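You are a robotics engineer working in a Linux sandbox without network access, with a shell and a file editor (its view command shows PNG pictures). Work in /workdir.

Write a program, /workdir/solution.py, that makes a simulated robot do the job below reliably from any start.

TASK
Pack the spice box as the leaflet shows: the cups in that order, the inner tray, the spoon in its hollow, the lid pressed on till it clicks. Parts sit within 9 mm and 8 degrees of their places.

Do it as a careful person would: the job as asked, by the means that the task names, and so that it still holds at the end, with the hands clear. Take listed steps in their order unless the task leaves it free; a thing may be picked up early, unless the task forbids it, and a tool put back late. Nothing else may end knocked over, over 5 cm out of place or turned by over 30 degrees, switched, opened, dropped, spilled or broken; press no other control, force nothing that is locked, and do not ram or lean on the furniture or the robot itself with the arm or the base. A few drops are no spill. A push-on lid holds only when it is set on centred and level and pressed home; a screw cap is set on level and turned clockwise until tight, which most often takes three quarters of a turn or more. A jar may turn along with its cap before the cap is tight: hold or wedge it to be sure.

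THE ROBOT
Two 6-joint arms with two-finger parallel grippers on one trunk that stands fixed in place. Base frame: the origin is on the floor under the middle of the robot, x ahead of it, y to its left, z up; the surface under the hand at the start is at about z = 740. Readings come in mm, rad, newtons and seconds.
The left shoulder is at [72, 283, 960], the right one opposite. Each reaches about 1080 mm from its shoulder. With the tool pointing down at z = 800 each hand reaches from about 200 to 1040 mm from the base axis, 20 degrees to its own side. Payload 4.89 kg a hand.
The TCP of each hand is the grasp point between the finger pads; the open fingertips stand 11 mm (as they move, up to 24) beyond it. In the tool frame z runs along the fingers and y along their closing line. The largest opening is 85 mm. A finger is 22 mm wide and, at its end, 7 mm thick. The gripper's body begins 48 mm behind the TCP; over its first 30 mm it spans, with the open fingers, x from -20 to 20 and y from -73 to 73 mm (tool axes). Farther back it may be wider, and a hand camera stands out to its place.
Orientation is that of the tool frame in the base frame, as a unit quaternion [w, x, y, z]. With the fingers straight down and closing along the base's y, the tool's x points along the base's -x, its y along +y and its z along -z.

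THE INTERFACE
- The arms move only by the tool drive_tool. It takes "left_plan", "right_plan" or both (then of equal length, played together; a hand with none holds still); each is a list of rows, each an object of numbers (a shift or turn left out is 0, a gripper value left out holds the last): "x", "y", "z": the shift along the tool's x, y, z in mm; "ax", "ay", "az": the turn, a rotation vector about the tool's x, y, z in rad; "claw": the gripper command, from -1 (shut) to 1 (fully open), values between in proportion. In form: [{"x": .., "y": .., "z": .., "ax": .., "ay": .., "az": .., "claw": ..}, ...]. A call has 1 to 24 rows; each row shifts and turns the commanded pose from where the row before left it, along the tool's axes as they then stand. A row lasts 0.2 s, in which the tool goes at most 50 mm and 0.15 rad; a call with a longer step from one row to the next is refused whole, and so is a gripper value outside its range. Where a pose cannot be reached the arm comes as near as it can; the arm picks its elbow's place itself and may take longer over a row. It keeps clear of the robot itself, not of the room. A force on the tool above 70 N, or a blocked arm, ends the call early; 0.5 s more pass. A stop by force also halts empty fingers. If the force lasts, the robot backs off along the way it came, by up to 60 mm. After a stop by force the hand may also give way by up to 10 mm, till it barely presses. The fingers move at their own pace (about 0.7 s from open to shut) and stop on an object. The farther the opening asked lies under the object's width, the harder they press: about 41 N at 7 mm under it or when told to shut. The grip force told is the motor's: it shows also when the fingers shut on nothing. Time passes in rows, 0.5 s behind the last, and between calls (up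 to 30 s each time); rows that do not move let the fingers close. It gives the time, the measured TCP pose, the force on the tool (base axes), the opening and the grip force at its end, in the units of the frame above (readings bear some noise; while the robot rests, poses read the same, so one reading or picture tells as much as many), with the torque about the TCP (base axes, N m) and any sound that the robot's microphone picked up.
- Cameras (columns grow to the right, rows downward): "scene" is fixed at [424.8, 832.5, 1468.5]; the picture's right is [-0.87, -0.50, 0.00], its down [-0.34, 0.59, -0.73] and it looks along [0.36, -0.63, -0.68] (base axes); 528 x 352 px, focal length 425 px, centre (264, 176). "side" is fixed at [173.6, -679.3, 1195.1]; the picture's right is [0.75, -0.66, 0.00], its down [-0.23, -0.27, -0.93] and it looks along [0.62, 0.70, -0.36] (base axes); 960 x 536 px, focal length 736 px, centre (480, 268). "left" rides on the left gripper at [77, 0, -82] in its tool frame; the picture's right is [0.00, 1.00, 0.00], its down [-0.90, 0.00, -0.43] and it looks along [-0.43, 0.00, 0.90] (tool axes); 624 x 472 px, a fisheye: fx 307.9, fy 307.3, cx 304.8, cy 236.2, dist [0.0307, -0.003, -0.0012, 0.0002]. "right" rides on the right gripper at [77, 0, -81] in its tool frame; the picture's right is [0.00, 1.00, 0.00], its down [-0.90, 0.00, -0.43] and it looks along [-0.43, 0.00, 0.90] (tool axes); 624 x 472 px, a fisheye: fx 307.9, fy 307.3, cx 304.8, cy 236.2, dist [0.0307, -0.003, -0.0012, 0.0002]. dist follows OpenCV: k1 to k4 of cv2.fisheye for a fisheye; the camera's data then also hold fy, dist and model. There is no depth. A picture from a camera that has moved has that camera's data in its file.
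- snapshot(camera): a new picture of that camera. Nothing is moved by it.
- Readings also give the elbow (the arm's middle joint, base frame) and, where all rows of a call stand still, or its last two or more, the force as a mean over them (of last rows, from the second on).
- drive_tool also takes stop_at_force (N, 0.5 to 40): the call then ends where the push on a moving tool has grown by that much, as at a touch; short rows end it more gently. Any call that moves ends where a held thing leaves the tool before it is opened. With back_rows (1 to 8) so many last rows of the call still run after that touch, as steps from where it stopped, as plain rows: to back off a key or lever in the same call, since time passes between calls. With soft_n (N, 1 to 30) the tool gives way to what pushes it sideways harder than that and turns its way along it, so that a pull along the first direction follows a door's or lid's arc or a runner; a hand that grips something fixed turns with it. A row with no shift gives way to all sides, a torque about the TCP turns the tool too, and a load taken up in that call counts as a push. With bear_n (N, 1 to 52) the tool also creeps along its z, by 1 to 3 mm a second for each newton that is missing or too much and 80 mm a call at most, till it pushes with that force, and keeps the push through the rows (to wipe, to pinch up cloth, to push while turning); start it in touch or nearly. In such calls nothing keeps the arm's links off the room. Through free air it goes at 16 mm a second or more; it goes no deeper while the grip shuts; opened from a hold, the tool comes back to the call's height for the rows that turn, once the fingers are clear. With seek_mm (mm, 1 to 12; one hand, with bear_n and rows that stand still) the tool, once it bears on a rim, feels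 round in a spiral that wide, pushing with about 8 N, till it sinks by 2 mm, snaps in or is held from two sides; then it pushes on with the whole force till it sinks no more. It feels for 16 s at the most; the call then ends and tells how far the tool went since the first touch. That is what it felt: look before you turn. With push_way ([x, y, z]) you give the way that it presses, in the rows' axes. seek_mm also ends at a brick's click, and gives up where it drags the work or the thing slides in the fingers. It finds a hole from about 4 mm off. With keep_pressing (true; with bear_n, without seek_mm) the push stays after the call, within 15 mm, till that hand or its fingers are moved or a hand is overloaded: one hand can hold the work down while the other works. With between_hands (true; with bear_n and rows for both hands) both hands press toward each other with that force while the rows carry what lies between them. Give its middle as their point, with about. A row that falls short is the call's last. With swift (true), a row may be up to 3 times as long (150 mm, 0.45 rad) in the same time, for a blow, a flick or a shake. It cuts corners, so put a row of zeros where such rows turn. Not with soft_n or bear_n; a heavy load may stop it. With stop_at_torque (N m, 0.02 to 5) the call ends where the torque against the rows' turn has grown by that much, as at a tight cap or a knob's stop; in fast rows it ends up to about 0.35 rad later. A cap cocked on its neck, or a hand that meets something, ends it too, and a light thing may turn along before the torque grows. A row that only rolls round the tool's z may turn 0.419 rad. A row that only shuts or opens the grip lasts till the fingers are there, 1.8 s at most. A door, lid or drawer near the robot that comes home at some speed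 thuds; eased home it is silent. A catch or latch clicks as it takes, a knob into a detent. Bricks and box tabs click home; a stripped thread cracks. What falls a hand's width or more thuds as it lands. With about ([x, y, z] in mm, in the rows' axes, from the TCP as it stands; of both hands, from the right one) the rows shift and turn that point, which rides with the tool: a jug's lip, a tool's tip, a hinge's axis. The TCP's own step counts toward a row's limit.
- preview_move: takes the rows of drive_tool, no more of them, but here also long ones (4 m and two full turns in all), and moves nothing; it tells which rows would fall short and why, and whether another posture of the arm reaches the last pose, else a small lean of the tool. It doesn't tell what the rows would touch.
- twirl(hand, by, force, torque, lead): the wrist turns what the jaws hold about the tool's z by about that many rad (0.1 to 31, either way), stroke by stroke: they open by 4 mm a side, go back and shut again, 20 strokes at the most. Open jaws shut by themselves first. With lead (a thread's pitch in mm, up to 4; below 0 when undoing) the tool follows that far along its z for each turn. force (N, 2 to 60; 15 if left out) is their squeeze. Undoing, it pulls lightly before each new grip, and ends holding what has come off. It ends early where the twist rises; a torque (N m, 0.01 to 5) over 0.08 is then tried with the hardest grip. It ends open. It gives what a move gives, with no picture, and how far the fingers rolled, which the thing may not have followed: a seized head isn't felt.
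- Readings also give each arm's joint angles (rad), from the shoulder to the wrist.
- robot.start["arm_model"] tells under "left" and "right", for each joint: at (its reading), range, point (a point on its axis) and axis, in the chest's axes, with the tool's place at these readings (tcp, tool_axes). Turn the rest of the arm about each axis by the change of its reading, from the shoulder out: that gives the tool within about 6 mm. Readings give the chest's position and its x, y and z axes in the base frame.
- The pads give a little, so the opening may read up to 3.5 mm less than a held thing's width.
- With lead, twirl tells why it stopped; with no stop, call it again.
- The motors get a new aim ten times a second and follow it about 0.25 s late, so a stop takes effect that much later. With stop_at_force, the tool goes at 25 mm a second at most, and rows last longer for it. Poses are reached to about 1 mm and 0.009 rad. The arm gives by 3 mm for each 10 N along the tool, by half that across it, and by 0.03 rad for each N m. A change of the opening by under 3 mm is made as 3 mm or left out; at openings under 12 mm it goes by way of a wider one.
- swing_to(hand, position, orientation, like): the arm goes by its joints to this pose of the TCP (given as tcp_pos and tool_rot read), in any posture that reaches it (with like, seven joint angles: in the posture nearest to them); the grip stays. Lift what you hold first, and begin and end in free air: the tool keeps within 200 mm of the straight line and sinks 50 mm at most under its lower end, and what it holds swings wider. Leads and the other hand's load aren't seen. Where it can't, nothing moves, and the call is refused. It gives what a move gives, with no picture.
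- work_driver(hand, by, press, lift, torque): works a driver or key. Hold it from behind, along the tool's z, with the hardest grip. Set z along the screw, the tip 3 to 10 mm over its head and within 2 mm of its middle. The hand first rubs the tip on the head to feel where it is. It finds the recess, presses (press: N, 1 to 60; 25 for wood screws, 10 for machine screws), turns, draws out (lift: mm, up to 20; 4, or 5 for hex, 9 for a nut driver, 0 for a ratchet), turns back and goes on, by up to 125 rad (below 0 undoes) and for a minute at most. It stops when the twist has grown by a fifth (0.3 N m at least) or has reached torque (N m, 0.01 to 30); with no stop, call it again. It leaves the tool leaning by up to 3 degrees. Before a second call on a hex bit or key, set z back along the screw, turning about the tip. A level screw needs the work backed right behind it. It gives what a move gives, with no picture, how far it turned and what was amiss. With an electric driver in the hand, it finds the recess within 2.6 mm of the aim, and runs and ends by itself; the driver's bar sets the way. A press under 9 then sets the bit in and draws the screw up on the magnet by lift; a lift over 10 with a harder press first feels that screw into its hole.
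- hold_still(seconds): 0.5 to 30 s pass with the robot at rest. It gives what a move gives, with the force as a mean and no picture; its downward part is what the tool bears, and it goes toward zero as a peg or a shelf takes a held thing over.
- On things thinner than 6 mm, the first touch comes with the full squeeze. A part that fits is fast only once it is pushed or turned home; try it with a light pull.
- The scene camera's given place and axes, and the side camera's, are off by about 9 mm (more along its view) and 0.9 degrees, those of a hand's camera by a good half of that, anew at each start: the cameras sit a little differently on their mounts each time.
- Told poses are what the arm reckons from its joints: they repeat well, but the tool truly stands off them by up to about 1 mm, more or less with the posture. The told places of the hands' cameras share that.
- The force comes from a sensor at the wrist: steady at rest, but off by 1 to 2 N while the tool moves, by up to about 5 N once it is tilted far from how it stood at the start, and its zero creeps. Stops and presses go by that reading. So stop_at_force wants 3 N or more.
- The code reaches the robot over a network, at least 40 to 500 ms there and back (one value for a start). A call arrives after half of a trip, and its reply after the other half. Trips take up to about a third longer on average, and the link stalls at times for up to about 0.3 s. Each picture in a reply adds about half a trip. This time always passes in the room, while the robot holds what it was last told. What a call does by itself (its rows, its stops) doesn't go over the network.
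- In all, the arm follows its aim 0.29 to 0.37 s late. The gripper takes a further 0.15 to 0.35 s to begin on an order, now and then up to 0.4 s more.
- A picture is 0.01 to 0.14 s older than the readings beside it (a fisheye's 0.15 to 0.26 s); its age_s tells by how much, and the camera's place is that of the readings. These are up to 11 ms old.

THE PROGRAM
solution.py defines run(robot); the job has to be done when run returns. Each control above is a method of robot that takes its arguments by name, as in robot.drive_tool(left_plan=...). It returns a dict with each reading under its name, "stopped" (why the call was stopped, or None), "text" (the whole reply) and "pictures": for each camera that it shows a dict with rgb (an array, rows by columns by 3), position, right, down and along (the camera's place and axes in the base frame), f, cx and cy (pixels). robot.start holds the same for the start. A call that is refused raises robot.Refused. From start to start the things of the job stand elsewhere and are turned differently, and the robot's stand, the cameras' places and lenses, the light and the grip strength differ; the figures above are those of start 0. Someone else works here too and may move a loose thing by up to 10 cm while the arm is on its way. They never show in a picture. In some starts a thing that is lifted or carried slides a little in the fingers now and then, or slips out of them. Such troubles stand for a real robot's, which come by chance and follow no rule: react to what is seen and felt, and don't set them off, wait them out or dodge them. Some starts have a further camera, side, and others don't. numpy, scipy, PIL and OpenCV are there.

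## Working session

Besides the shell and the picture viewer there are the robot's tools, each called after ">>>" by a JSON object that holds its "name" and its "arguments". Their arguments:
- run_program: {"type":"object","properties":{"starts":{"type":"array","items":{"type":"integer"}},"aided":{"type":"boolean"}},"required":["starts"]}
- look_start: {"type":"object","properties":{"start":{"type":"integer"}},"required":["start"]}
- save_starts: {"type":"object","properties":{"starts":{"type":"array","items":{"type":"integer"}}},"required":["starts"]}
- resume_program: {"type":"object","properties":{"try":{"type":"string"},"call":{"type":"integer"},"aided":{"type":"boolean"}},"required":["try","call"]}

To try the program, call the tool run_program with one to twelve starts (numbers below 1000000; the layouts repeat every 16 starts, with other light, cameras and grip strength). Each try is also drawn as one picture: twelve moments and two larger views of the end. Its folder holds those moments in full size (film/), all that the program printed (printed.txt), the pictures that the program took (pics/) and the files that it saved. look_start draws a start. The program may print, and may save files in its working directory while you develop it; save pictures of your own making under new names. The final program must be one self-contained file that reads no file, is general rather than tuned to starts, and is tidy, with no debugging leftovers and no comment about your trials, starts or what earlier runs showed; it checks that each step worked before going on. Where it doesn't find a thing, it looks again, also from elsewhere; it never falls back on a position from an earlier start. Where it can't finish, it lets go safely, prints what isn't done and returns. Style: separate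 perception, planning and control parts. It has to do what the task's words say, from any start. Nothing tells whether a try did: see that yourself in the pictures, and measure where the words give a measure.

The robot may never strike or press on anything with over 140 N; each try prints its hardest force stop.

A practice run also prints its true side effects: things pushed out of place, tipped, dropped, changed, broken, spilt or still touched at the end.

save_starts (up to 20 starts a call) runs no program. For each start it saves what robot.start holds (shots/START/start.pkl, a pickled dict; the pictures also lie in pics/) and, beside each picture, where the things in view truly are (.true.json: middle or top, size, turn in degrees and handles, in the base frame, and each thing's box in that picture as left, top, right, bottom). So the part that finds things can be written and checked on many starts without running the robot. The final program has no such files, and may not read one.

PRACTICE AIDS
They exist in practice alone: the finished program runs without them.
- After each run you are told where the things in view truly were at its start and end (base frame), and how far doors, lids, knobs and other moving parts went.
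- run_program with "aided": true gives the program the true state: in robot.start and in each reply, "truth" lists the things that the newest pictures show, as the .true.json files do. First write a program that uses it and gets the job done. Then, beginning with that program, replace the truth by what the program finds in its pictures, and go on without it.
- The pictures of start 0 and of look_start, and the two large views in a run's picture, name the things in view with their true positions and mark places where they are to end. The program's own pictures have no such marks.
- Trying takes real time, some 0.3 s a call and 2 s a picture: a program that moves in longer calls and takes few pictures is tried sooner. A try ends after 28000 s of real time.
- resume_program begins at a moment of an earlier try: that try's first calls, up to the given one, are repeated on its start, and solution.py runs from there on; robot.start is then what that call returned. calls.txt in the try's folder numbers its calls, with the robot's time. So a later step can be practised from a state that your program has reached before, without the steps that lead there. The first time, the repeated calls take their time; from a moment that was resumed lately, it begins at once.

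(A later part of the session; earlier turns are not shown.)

```bash
cd /workdir && ls && wc -l src/*.py && cat build.sh && cat src/a_head.py src/b_view.py
```

```text
base0.py
build.sh
cal0.py
cam.py
dev.py
ed.py
ev.sh
geo0.py
lf.py
mont.py
pics
rec.py
res.py
runs
shots
solution.py
src
src_v1
src_v2
st.py
start0
sv.py
t1.py
t2.py
t3.py
t4.py
t5.py
t6.py
tr.py
v
  195 src/a_head.py
  206 src/b_view.py
  282 src/c_find.py
  360 src/d_plan.py
  165 src/e_ctrl.py
  290 src/f_job.py
 1498 total
cd /workdir; cat src/*.py > solution.py; [ "$1" = final ] || cat rec.py >> solution.py; python3 -c "import solution"
"""Packs the spice box as its leaflet shows: seven cups, the inner tray, the spoon, the lid.

The file has four parts: geometry, perception (pictures to places), planning (places to hand
poses) and control (moves, skills and the job). Lengths are in mm and angles in degrees, in the
base frame unless said otherwise.
"""
from collections import defaultdict
from dataclasses import dataclass, replace
from functools import cached_property, lru_cache
from itertools import product

import cv2
import numpy as np
from scipy.ndimage import gaussian_filter1d, maximum_filter
from scipy.optimize import least_squares, linear_sum_assignment
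from scipy.spatial.transform import Rotation

# ======================================================================================
# Geometry
# ======================================================================================

TABLE_Z = 740.0
UP = np.array([0.0, 0.0, 1.0])
SIDES = {"left": 1, "right": -1}


@dataclass(frozen=True)
class Shape:
    """Sizes of a part. Its place is the middle of its rim; heights count from its foot."""
    name: str
    radius: float
    rim_height: float
    top_height: float
    grip_width: float = 0.0
    grip_height: float = 0.0    # how low the fingertips go


BOX = Shape("box", 91.6, 72.2, 72.2)
CUP = Shape("cup", 28.5, 35.0, 49.0, 14.0, 37.0)
TRAY = Shape("tray", 92.3, 18.4, 18.4, 16.0, 5.5)
LID = Shape("lid", 94.0, 15.0, 38.0, 30.0, 20.0)
SPOON = Shape("spoon", 40.0, 9.0, 10.0, 10.0, 4.0)

BOX_FLOOR = 3.3
TRAY_FLOOR = 2.5
TRAY_SEAT = 56.0                # how high the packed tray's foot is over the box's
LID_SEAT = 61.0
BOX_INNER_RADIUS = 90.0
CUP_LID_RADIUS = 25.5           # the coloured disc inside a cup's steel rim
RING_RADIUS = 59.3              # on which six cups stand round the middle one
HOLLOW_OFFSET = 46.5            # from the tray's middle, along its -y
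HOLLOW_SIZE = (92.0, 32.0)
BOWL_OFFSET = 29.3              # from the spoon's middle, along its -x
BOWL_RADIUS = 11.0
HANDLE_OFFSET = 10.0            # where the spoon is held, along its x
LEAFLET_SIZE = (420.0, 301.0)
LEAFLET_LEAN = 29.6
LEAFLET_FOOT = 4.0              # height of the sheet's lower edge
FINGER_HALF_WIDTH = 11.0
FULL_OPENING = 85.0
CAMERA_PLACE = np.array([77.0, 0.0, -82.0])     # in the tool frame


def vec(*values):
    return np.array(values, float)


def heading(angle):
    """Level unit vector(s) at that angle from the base's x."""
    angle = np.radians(angle)
    return np.stack([np.cos(angle), np.sin(angle), np.zeros_like(angle)], -1)


def bearing(vector):
    return float(np.degrees(np.arctan2(vector[1], vector[0])))


def wrap(angle):
    return (angle + 180.0) % 360.0 - 180.0


def unit(vector):
    return vector / (np.linalg.norm(vector, axis=-1, keepdims=True) + 1e-12)


def level_distance(a, b):
    return float(np.linalg.norm(a[:2] - b[:2]))


def at_height(point, z):
    return vec(point[0], point[1], z)


def plane_axes(normal):
    """Rows: the base's x, y and z after the shortest turn that takes z to the normal."""
    x, y, z = normal
    share = 1 / (1 + z + 1e-12)
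    return vec((1 - share * x * x, -share * x * y, -x), (-share * x * y, 1 - share * y * y, -y), (x, y, z))


def levelling(normal):
    """The shortest turn that stands the normal upright."""
    return Rotation.from_matrix(plane_axes(normal))


def fingertip_depth(opening):
    """How far the fingertips stand beyond the TCP; the fingers swing on 57 mm links."""
    return np.sqrt(57.15 ** 2 - (opening / 2 - 5.5) ** 2) - 32.95


@dataclass(frozen=True, eq=False)
class Pose:
    """A pose of the TCP. With no yaw, tilt or roll the fingers point down and the camera is on
    the robot's side. Tilt turns about the closing line, the fingers away from the camera."""
    position: np.ndarray
    yaw: float = 0.0
    tilt: float = 0.0
    roll: float = 0.0

    @cached_property
    def axes(self):
        turn = Rotation.from_euler("ZYX", [self.yaw, -self.tilt, self.roll], degrees=True)
        return turn.as_matrix() * vec(-1, 1, -1)

    @classmethod
    def from_axes(cls, position, axes, near_yaw=0.0):
        yaw, pitch, roll = Rotation.from_matrix(axes * vec(-1, 1, -1)).as_euler("ZYX", degrees=True)
        return cls(np.asarray(position, float), near_yaw + wrap(yaw - near_yaw), -pitch, roll)

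    def to_base(self, points):
        return self.position + points @ self.axes.T

    def to_tool(self, points):
        return (points - self.position) @ self.axes

    def shifted(self, by):
        return replace(self, position=self.position + by)

    def at_height(self, z):
        return replace(self, position=at_height(self.position, z))

    def turned(self, turn, about):
        return Pose.from_axes(about + turn.apply(self.position - about),
                              turn.as_matrix() @ self.axes, self.yaw)

    def toward(self, goal, share):
        return Pose(self.position + share * (goal.position - self.position),
                    self.yaw + share * (goal.yaw - self.yaw),
                    self.tilt + share * (goal.tilt - self.tilt),
                    self.roll + share * (goal.roll - self.roll))


@dataclass(frozen=True, eq=False)
class Part:
    """A part where it was seen, or where it is to go."""
    shape: Shape
    centre: np.ndarray
    yaw: float = 0.0
    normal: tuple = (0.0, 0.0, 1.0)
    quality: float = 1.0

    @classmethod
    def standing(cls, shape, foot, yaw=0.0):
        return cls(shape, foot + shape.rim_height * UP, yaw)

    @property
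    def foot(self):
        return self.centre - self.shape.rim_height * np.asarray(self.normal)

    @property
    def lean(self):
        return float(np.degrees(np.arccos(min(1.0, self.normal[2]))))

    def is_at(self, other, distance, angle):
        return (level_distance(self.centre, other.centre) < distance
                and abs(self.centre[2] - other.centre[2]) < distance
                and np.dot(self.normal, other.normal) > np.cos(np.radians(angle))
                and abs(wrap(self.yaw - other.yaw)) < angle)


def gripper_blocks(opening):
    """Corner points (tool frame) of convex blocks that together enclose the gripper."""
    tip, pad = fingertip_depth(opening), opening / 2
    knuckle = 62 + 0.13 * opening
    outlines = [(11, product((pad, pad + 7.5), (tip, tip - 39))),
                (11, product((pad + 3, pad + 13), (tip - 8, tip - 52))),
                (20, [(pad, tip - 40), (pad + 14, tip - 40), (20, -85), (6, -85)]),
                (14, [(pad + 10, tip - 41), (pad + 31, tip - 41), (knuckle, -60), (knuckle, -80),
                      (20, -90)])]
    outlines = [(half, list(outline)) for half, outline in outlines]
    blocks = [vec(*[(x, side * y, z) for x in (-half, half) for y, z in outline])
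              for half, outline in outlines for side in (-1, 1)]
    return blocks + [vec(*product((-37, 37), (-38, 38), (-68, -90)))]


# ======================================================================================
# Perception
# ======================================================================================

class View:
    """A picture of a hand camera, with the pose of the hand that took it.

    mount corrects the camera's told place: a shift (mm) and a turn (rad) in its own axes."""

    def __init__(self, picture, tool, opening, mount=np.zeros(6)):
        self.picture, self.tool, self.opening = picture, tool, opening
        self.is_calibrated = mount.any()
        told = np.stack([picture["right"], picture["down"], picture["along"]], 1)
        self.origin = picture["position"] + told @ mount[:3]
        self.axes = told @ Rotation.from_rotvec(mount[3:]).as_matrix()

    def corrected(self, mount):
        return View(self.picture, self.tool, self.opening, mount)

    def project(self, points):
        lens = self.picture
        local = (points - self.origin) @ self.axes
        off_axis = np.hypot(local[..., 0], local[..., 1]) + 1e-9
        angle = np.minimum(np.arctan2(off_axis, local[..., 2]), 1.6)
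        bent = angle * np.polyval([*lens["dist"][::-1], 1.0], angle ** 2) / off_axis
        return np.stack([lens["cx"] + lens["f"] * bent * local[..., 0],
                         lens["cy"] + lens["fy"] * bent * local[..., 1]], -1)

    def at_height(self, point, z):
        """The point on the same line of sight at that height."""
        sight = point - self.origin
        return self.origin + sight * (z - self.origin[2]) / sight[2]

    def pixels_per_mm(self, point):
        return self.picture["f"] / np.linalg.norm(point - self.origin)

    @cached_property
    def rgb(self):
        return self.picture["rgb"].astype(np.float32)

    @cached_property
    def steel(self):
        """High on steel and paper; low on wood, whatever its grain, and on the spices."""
        return self.rgb[..., 2] - 0.5 * self.rgb[..., 0]

    @cached_property
    def brass(self):
        """High on yellowish things; about zero on wood and on anything grey."""
        red, green, blue = cv2.split(cv2.GaussianBlur(self.rgb, (0, 0), 0.7))
        return (green - 0.45 * red - 0.55 * blue) / (green + 30.0)

    @cached_property
    def clear(self):
        """1 where neither the gripper nor the lens's dark corners hide the scene."""
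        lens = self.picture
        mask = np.zeros(lens["rgb"].shape[:2], np.uint8)
        cv2.circle(mask, (round(lens["cx"]), round(lens["cy"])), round(1.07 * lens["f"]), 1, -1)
        for block in gripper_blocks(self.opening):
            corners = self.tool.to_base(block)
            outline = self.project((corners[:, None] + corners[None]) / 2).reshape(-1, 2)
            cv2.fillConvexPoly(mask, cv2.convexHull(outline.astype(np.int32)), 0)
        mask[[0, -1]] = mask[:, [0, -1]] = 0
        return cv2.erode(mask, np.ones((9, 9), np.uint8)).astype(np.float32)

    def sample(self, image, points):
        return sample_pixels(image, self.project(points))

    def shows(self, points):
        return self.sample(self.clear, points) > 0.99


def sample_pixels(image, pixels):
    grid = (pixels if pixels.ndim == 3 else pixels.reshape(1, -1, 2)).astype(np.float32)
    values = cv2.remap(image, grid, None, cv2.INTER_LINEAR, borderMode=cv2.BORDER_REPLICATE)
    return values.reshape(pixels.shape[:-1] + image.shape[2:])


class Patch:
    """A square of a level plane as a view shows it: columns run along x, rows along y."""

    def __init__(self, view, centre, half_size, step):
        self.step = step
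        x, y = self.grid(half_size)
        self.points = centre + np.stack([x, y, np.zeros_like(x)], -1)
        self.pixels = view.project(self.points)
        self.clear = (sample_pixels(view.clear, self.pixels) > 0.99).astype(np.float32)
        self.blur = max(0.5, 0.5 * step * view.pixels_per_mm(centre))

    def grid(self, half_size):
        count = int(np.ceil(half_size / self.step))
        line = np.arange(-count, count + 1) * self.step
        return np.meshgrid(line, line)

    def sample(self, image):
        return sample_pixels(cv2.GaussianBlur(image, (0, 0), self.blur), self.pixels)

    def peaks(self, score, least, spacing, count):
        """The points of the highest local maxima of a score over the patch."""
        top = (score == maximum_filter(score, int(spacing / self.step) | 1)) & (score > least)
        return self.points[top][np.argsort(-score[top])[:count]]


def correlate(image, kernel):
    return cv2.filter2D(image, -1, kernel.astype(np.float32), borderType=cv2.BORDER_CONSTANT)


# ---- Round rims ----------------------------------------------------------------------

RIM_ANGLES = np.arange(0.0, 360.0, 3.0)


def circle(centre, radius, normal=UP, angles=RIM_ANGLES):
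    return centre + radius * heading(angles) @ plane_axes(normal)


@dataclass(frozen=True)
class Edge:
    """A round edge of a part. sign is 1 if it is brighter within, -1 if without, 0 if either."""
    radius: float
    sign: int = 1
    height: float = 0.0         # over the rim

    def points(self, part, angles=RIM_ANGLES):
        return circle(part.centre + self.height * vec(*part.normal), self.radius, part.normal, angles)


CUP_EDGES = (Edge(CUP.radius), Edge(CUP_LID_RADIUS, -1))
WHITE_CUP_EDGES = (Edge(CUP.radius), Edge(CUP_LID_RADIUS, 0),
                   Edge(CUP.grip_width / 2, 1, CUP.top_height - CUP.rim_height))


def search_rims(view, edges, centre, span, count):
    """Rough middles of level rims at the height of centre, up to span from it."""
    radius = edges[0].radius
    patch = Patch(view, centre, span + radius + 5, 1.25 if radius < 50 else 2.5)
    steel = patch.sample(view.steel)
    slope_x, slope_y = cv2.Sobel(steel, -1, 1, 0) / 8, cv2.Sobel(steel, -1, 0, 1) / 8
    weight = patch.clear / (np.hypot(slope_x, slope_y) + 3.0)
    x, y = patch.grid(radius + 5)
    distance = np.hypot(x, y) + 1e-9
    scores = []
    for edge in edges:
        band = np.clip(1 - abs(distance - edge.radius) / patch.step, 0, None)
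        band /= band.sum()
        fall = -(correlate(slope_x * weight, band * x / distance)
                 + correlate(slope_y * weight, band * y / distance))
        scores.append((edge.sign or 1) * fall / np.maximum(correlate(patch.clear, band), 0.45))
    return patch.peaks(np.max(scores, 0), 0.3, radius, count)


class Trace:
    """Where a picture shows an edge, within window pixels of where it is expected."""

    def __init__(self, view, part, edge, window):
        pixels = view.project(edge.points(part))
        along = unit(np.roll(pixels, -1, 0) - np.roll(pixels, 1, 0))
        outward = np.stack([along[:, 1], -along[:, 0]], 1)
        outward *= np.sign(np.sum(outward * (pixels - pixels.mean(0))))
        offsets = np.arange(-window - 2, window + 2.01, 0.125)
        lines = pixels[:, None] + offsets[None, :, None] * outward[:, None]
        fall = -8 * gaussian_filter1d(sample_pixels(view.steel, lines), 6, 1, order=1)[:, 16:-16]
        fall, lines = edge.sign * fall if edge.sign else abs(fall), lines[:, 16:-16]
        best = fall.argmax(1)
        shown = sample_pixels(view.clear, lines[:, [0, -1]]).min(1) > 0.99
        found = shown & (fall.max(1) > 2.5) & (best > 0) & (best < fall.shape[1] - 1)
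        self.edge, self.shown = edge, shown.mean()
        self.angles, self.pixels, self.outward = RIM_ANGLES[found], lines[found, best[found]], outward[found]

    def errors(self, view, part):
        expected = view.project(self.edge.points(part, self.angles))
        return np.sum((expected - self.pixels) * self.outward, 1)


def fit_rim(view, guess, edges, height_play=0.05, lean_play=0.01):
    """Refines a part's place on its rim's edges. The plays say how far its height and lean may
    differ from the guess. Returns None unless the picture bears the rim out."""
    def placed(change):
        normal = unit(guess.normal + np.radians(change[3:]) @ plane_axes(guess.normal)[:2])
        return replace(guess, centre=guess.centre + change[:3], normal=tuple(normal))

    def errors(change):
        part = placed(change)
        return np.concatenate([soften(trace.errors(view, part)) for trace in traces] + [change / play])

    play = vec(50, 50, height_play, lean_play, lean_play)
    change = np.zeros(5)
    first = max(3.0, 0.05 * guess.shape.radius * view.pixels_per_mm(guess.centre))
    for window in (first, 3.0, 2.0):
        traces = [Trace(view, placed(change), edge, window) for edge in edges]
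        if sum(len(trace.angles) for trace in traces) < 20:
            return None
        traces = [trace for trace in traces if len(trace.angles)]
        change = least_squares(errors, change, xtol=1e-4, ftol=1e-5).x
    part, on_rim, on_knob = placed(change), set(), set()
    for trace in traces:
        (on_knob if trace.edge.height else on_rim).update(trace.angles[abs(trace.errors(view, part)) < 1])
    if len(on_rim) / len(RIM_ANGLES) < max(0.3, 0.6 * traces[0].shown):
        return None
    return replace(part, quality=(len(on_rim) + 0.2 * len(on_knob)) / len(RIM_ANGLES))


def soften(errors, scale=0.5):
    """Residuals whose squares make a Cauchy loss, so that stray edges hardly count."""
    return np.sign(errors) * scale * np.sqrt(np.log1p((errors / scale) ** 2))
```

```bash
cd /workdir && cat src/c_find.py
```

```text
def find_rims(view, shape, foot, span, height_play=0.05):
    """Level rims of that shape, of parts that stand at the height of foot up to span from it."""
    edges, centre = [Edge(shape.radius)], foot + shape.rim_height * UP
    fits = [fit_rim(view, Part(shape, rough), edges, height_play)
            for rough in search_rims(view, edges, centre, span, 3)]
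    return [fit for fit in fits if fit and level_distance(fit.centre, centre) < span]


def best_of(parts):
    return max(filter(None, parts), key=lambda part: part.quality, default=None)


def sight_box(view, foot, span):
    """The box's rim at the height at which it appears, which an uncalibrated camera gets wrong."""
    best = None
    for error in (0, 8, -8, 16, -16, 24, -24):
        rims = find_rims(view, BOX, foot + error * UP, span, 3.0)
        best = best_of([best] + [rim for rim in rims if abs(rim.foot[2] - foot[2]) < 27])
        if best and (view.is_calibrated or best.quality > 0.9):
            break
    return best


def find_box(view, foot, span):
    box = sight_box(view, foot, span)
    return box and replace(box, centre=view.at_height(box.centre, foot[2] + BOX.rim_height))


def calibrate_mount(views, box):
    """Finds how the camera sits on the hand, from views of the box's rim with the hand turned.

    Returns the mount and the box, or None if the views don't agree."""
    sightings = [(view, sight_box(view, box.foot, 40)) for view in views]
    traces = [(view, Trace(view, seen, Edge(BOX.radius), 3.0)) for view, seen in sightings if seen]
    if len(traces) < len(views) - 1:
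        return None

    def errors(x):
        return [trace.errors(view.corrected(x[:6]), Part(BOX, box.centre + x[6:])) for view, trace in traces]

    play = vec(15, 15, 15, 0.03, 0.03, 0.03, 100, 100, 0.5)
    x = least_squares(lambda x: np.r_[np.concatenate(errors(x)), x / play], np.zeros(9),
                      loss="soft_l1", f_scale=0.4, x_scale=play).x
    if max(np.median(abs(error)) for error in errors(x)) > 1.0:
        return None
    return x[:6], Part(BOX, at_height(box.centre + x[6:], box.centre[2]))


# ---- Cups ----------------------------------------------------------------------------

SPICE_COLOURS = {"white": (195, 195, 192), "yellow": (195, 143, 18), "red": (145, 40, 30),
                 "green": (106, 122, 57), "black": (42, 37, 36), "orange": (172, 80, 31),
                 "brown": (95, 68, 42)}
CUPS = tuple(SPICE_COLOURS)
SHAPES = {**dict.fromkeys(CUPS, CUP), "box": BOX, "tray": TRAY, "spoon": SPOON, "lid": LID}


def edges_of(name):
    if name in CUPS:
        return WHITE_CUP_EDGES if name == "white" else CUP_EDGES
    return [Edge(SHAPES[name].radius)]


def colour_costs(rgb):
    """How badly a colour fits each spice, allowing for exposure and for some glare."""
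    exposure = np.exp(np.linspace(-0.9, 0.9, 37))[:, None, None, None]
    glare = np.linspace(0, 120, 31)[None, :, None, None]
    expected = np.minimum(exposure * vec(*SPICE_COLOURS.values()) + glare, 255)
    misfit = np.sum(((expected - rgb) / (3 + 0.04 * rgb.max())) ** 2, -1, keepdims=True)
    return (misfit + (np.log(exposure) / 0.3) ** 2 + glare / 15).min((0, 1, 3))


def disc_colour(view, points):
    """The colour at those points, taken from the ones with the least glare."""
    pixels = view.sample(view.rgb, points)[view.shows(points)]
    if len(pixels) < len(points) / 4:
        return None
    return np.median(pixels[pixels[:, 2] <= np.percentile(pixels[:, 2], 60)], 0)


def cup_name(view, centre):
    colour = disc_colour(view, np.concatenate([circle(centre, r) for r in (4, 10, 14, 18, 21)]))
    if colour is None:
        return None
    costs = colour_costs(colour)
    return CUPS[costs.argmin()] if costs.min() < 12 else None


def find_cups(view, foot, span):
    """The upright cups that stand at the height of foot up to span from it, by name."""
    cups = {}
    for rough in search_rims(view, CUP_EDGES + WHITE_CUP_EDGES[1:], foot + CUP.rim_height * UP, span, 12):
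        name = cup_name(view, rough)
        cup = name and fit_rim(view, Part(CUP, rough), edges_of(name), 5.0)
        if not cup or cup.quality < 0.55:
            continue
        right_size = abs(cup.centre[2] - rough[2]) < 0.07 * (view.origin[2] - rough[2])
        cup = replace(cup, centre=view.at_height(cup.centre, rough[2]))
        if right_size and level_distance(cup.centre, foot) < span:
            cups[name] = best_of([cups.get(name), cup])
    return cups


# ---- Tray, lid and spoon -------------------------------------------------------------

def knob_darkness(view, part, radius):
    """The share of a circle round the part's knob top that is much darker than the part."""
    top = part.foot + (part.shape.top_height - 2) * UP
    plate = np.median(view.sample(view.rgb, circle(part.centre, 45))[:, 1])
    return np.mean(view.sample(view.rgb, circle(top, radius))[:, 1] < 0.62 * plate)


def with_hollow_yaw(view, tray):
    """The tray with its yaw, as the wire frame of the spoon's hollow shows it."""
    grey = cv2.GaussianBlur(view.rgb.mean(2), (0, 0), 0.7)
    lines = abs(grey - cv2.GaussianBlur(grey, (0, 0), 1.5 * view.pixels_per_mm(tray.centre)))
    lines = cv2.GaussianBlur(np.minimum(lines, 8.0), (0, 0), view.pixels_per_mm(tray.centre))
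    length, width = HOLLOW_SIZE
    frame = [(x, y) for x in np.linspace(-0.47, 0.47, 40) * length for y in (-width / 2, width / 2)]
    frame += [(x, y) for x in (-length / 2, length / 2) for y in np.linspace(-0.4, 0.4, 12) * width]
    x, y = (vec(*frame) - (0, HOLLOW_OFFSET)).T
    yaws = np.arange(-180, 180, 0.5)
    offsets = x[:, None] * heading(yaws)[:, None] + y[:, None] * heading(yaws + 90)[:, None]
    offsets[..., 2] = -offsets @ tray.normal
    points = tray.foot + 4.0 * UP + offsets
    shown = view.shows(points)
    scores = (view.sample(lines, points) * shown).sum(1) / np.maximum(shown.sum(1), 0.6 * len(x))
    best = scores.argmax()
    rivals = scores[abs(wrap(yaws - yaws[best])) > 12]
    return replace(tray, yaw=yaws[best]) if scores[best] > 1.25 * rivals.max() else None


def find_tray(view, foot, span):
    return best_of(with_hollow_yaw(view, tray) for tray in find_rims(view, TRAY, foot, span)
                   if knob_darkness(view, tray, 6) > 0.25 and knob_darkness(view, tray, 12) < 0.6)


def find_lid(view, foot, span):
    return best_of(lid for lid in find_rims(view, LID, foot, span)
                   if knob_darkness(view, lid, 12) >= 0.6)


def find_spoon(view, foot, span):
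    """Finds the spoon by its brass bowl, and its yaw by the brass neck that leaves the bowl."""
    patch = Patch(view, foot + (SPOON.rim_height - 1) * UP, span + 50, 1.0)
    brass = np.clip(patch.sample(view.brass), -0.02, 0.12) * patch.clear
    distance = np.hypot(*patch.grid(2 * BOWL_RADIUS))
    bowl, around = distance < BOWL_RADIUS, abs(distance - BOWL_RADIUS - 4) < 3
    score = correlate(brass, bowl / bowl.sum()) - 1.5 * correlate(abs(brass), around / around.sum())
    spoons = [spoon_at(view, point) for point in patch.peaks(score, 0.025, 20, 3)]
    return best_of(s for s in spoons if s and level_distance(s.centre, foot) < span)


def spoon_at(view, bowl):
    yaws = np.arange(-180.0, 180.0)

    def brass_on(first, last, aside):
        points = (bowl + np.arange(first, last)[:, None] * heading(yaws)[:, None]
                  + aside * heading(yaws + 90)[:, None])
        return np.minimum(view.sample(view.brass, points), 0.15).mean(1)

    neck = (brass_on(13, 24, -1) + brass_on(13, 24, 1) - brass_on(13, 24, -6) - brass_on(13, 24, 6)) / 2
    handle = sum(brass_on(29, 66, 3 * side) - brass_on(29, 66, side) for side in (-3, 3)) / 2
    best = gaussian_filter1d(neck + handle, 1.5, mode="wrap").argmax()
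    if neck[best] < 0.03 or not view.shows(circle(bowl, BOWL_RADIUS)).all():
        return None
    return Part(SPOON, bowl + UP + BOWL_OFFSET * heading(yaws[best]), yaws[best],
                quality=(neck[best] + handle[best]) / 0.16)


def find_parts(view, names, foot, span):
    """Those of the named parts that stand upright at the height of foot up to span from it."""
    finders = {"box": find_box, "tray": find_tray, "spoon": find_spoon, "lid": find_lid}
    found = find_cups(view, foot, span) if set(names) & set(CUPS) else {}
    found.update({name: finders[name](view, foot, span) for name in names if name in finders})
    return {name: found[name] for name in names if found.get(name)}


def find_on_table(view, names):
    ahead = view.at_height(view.origin + view.axes[:, 2], TABLE_Z)
    return find_parts(view, names, (ahead + at_height(view.origin, TABLE_Z)) / 2, 330)


def measure_part(view, name, expected, resting=False):
    """The place, height and lean of a part that is about where it is expected. A resting part
    keeps the expected height and lean unless others fit the picture clearly better."""
    if name == "spoon":
        return find_spoon(view, expected.foot, 20)
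    edges = edges_of(name)
    centres = [expected.centre]
    for edge, drop in product(edges, (0, 4)):
        for rough in search_rims(view, [edge], expected.centre + (edge.height - drop) * UP, 15, 1):
            rough = rough - edge.height * UP
            if 1 < np.linalg.norm(centres - rough, axis=1).min() < 20:
                centres.append(rough)
    guesses = [replace(expected, centre=centre) for centre in centres]
    part = best_of(fit_rim(view, guess, edges, 3.0, 3.0) for guess in guesses)
    if resting and expected.lean < 0.5:
        upright = best_of(fit_rim(view, guess, edges) for guess in guesses
                          if guess.centre[2] > expected.centre[2] - 1)
        if upright and (not part or upright.quality > 0.85 * part.quality):
            part = replace(upright, centre=at_height(upright.centre, expected.centre[2]), normal=tuple(UP))
    return with_hollow_yaw(view, part) if part and name == "tray" else part


# ---- Leaflet -------------------------------------------------------------------------

@dataclass(frozen=True, eq=False)
class Leaflet:
    """The sheet on its easel: the middle of its lower edge, and the way it leans back."""
    foot: np.ndarray
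    yaw: float

    @property
    def axes(self):
        """Rows: to the right on the sheet, up the sheet, out of the sheet."""
        back, lean = heading(self.yaw), np.radians(LEAFLET_LEAN)
        return np.stack([heading(self.yaw - 90), np.sin(lean) * back + np.cos(lean) * UP,
                         np.sin(lean) * UP - np.cos(lean) * back])

    def to_base(self, spots):
        return self.foot + np.asarray(spots) @ self.axes[:2]


def sheet_outline(margin):
    right, top = LEAFLET_SIZE[0] / 2 + margin, LEAFLET_SIZE[1] + margin
    shares = np.linspace(0.05, 0.95, 14)
    return vec(*[((2 * s - 1) * right, v) for s in shares for v in (-margin, top)],
               *[(u, s * top) for s in shares for u in (-right, right)])


def find_leaflet(view, near, span):
    """Finds the sheet by its outline, white within and not without, up to span from a point."""
    whiteness = np.clip(view.steel / 45.0, 0, 1)

    def contrast(feet, yaw, margin):
        inside, outside = (view.project(Leaflet(feet[:, None], yaw).to_base(sheet_outline(m)))
                           for m in (-margin, margin))
        shown = sample_pixels(view.clear, inside) * sample_pixels(view.clear, outside)
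        return np.mean(shown * (sample_pixels(whiteness, inside) - sample_pixels(whiteness, outside)), 1)

    foot, yaw = at_height(near, TABLE_Z + LEAFLET_FOOT), 0.0
    for reach, step, turn in ((span, 14, 20), (15, 3, 4), (4, 0.8, 1)):
        line = np.arange(-reach, reach + 0.1, step)
        feet = foot + vec(*product(line, line, [0]))
        yaws = yaw + np.linspace(-turn, turn, 11)
        scores = np.array([contrast(feet, trial, 1.5 + 0.7 * step) for trial in yaws])
        row, column = np.unravel_index(scores.argmax(), scores.shape)
        foot, yaw = feet[column], yaws[row]
    return Leaflet(foot, yaw) if scores.max() > 0.25 else None


# Where the sheet draws the cups of steps 2 to 4: in each step's list of parts, and in its
# drawing of the box. A drawn place is None for the middle, else its angle on the ring; the
# tray's and the spoon's x lie along angle 0.
LISTED_CUPS = [(u, 259.5) for u in (-10, 36, 63, 90, 136, 163.5, 190.5)]
DRAWN_CUPS = {None: (-49.5, 220), -30: (62, 209), 30: (68.5, 224), 90: (56.5, 235.5),
              150: (138.5, 234), 210: (132, 218.5), 270: (144, 207)}
CUP_STEPS = (slice(0, 1), slice(1, 4), slice(4, 7))


def printed_cups(view, leaflet, spots):
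    """Which cup is printed at each of seven spots of the sheet."""
    dots = vec(*product((-4, -3, -2, 2, 3, 4), (-1.5, 0, 1.5, 3)))
    colours = [disc_colour(view, leaflet.to_base(spot + dots)) for spot in spots]
    if any(colour is None for colour in colours):
        return None
    costs = np.array([colour_costs(colour) for colour in colours])
    rows, columns = linear_sum_assignment(costs)
    return [CUPS[column] for column in columns] if costs[rows, columns].max() < 25 else None


def read_leaflet(view, leaflet):
    """The cups in the order of packing, each with its drawn place; None if not legible."""
    listed = printed_cups(view, leaflet, LISTED_CUPS)
    drawn = printed_cups(view, leaflet, DRAWN_CUPS.values())
    if not listed or not drawn or any(set(listed[s]) != set(drawn[s]) for s in CUP_STEPS):
        return None
    places = dict(zip(drawn, DRAWN_CUPS))
    return {name: places[name] for name in listed}
```

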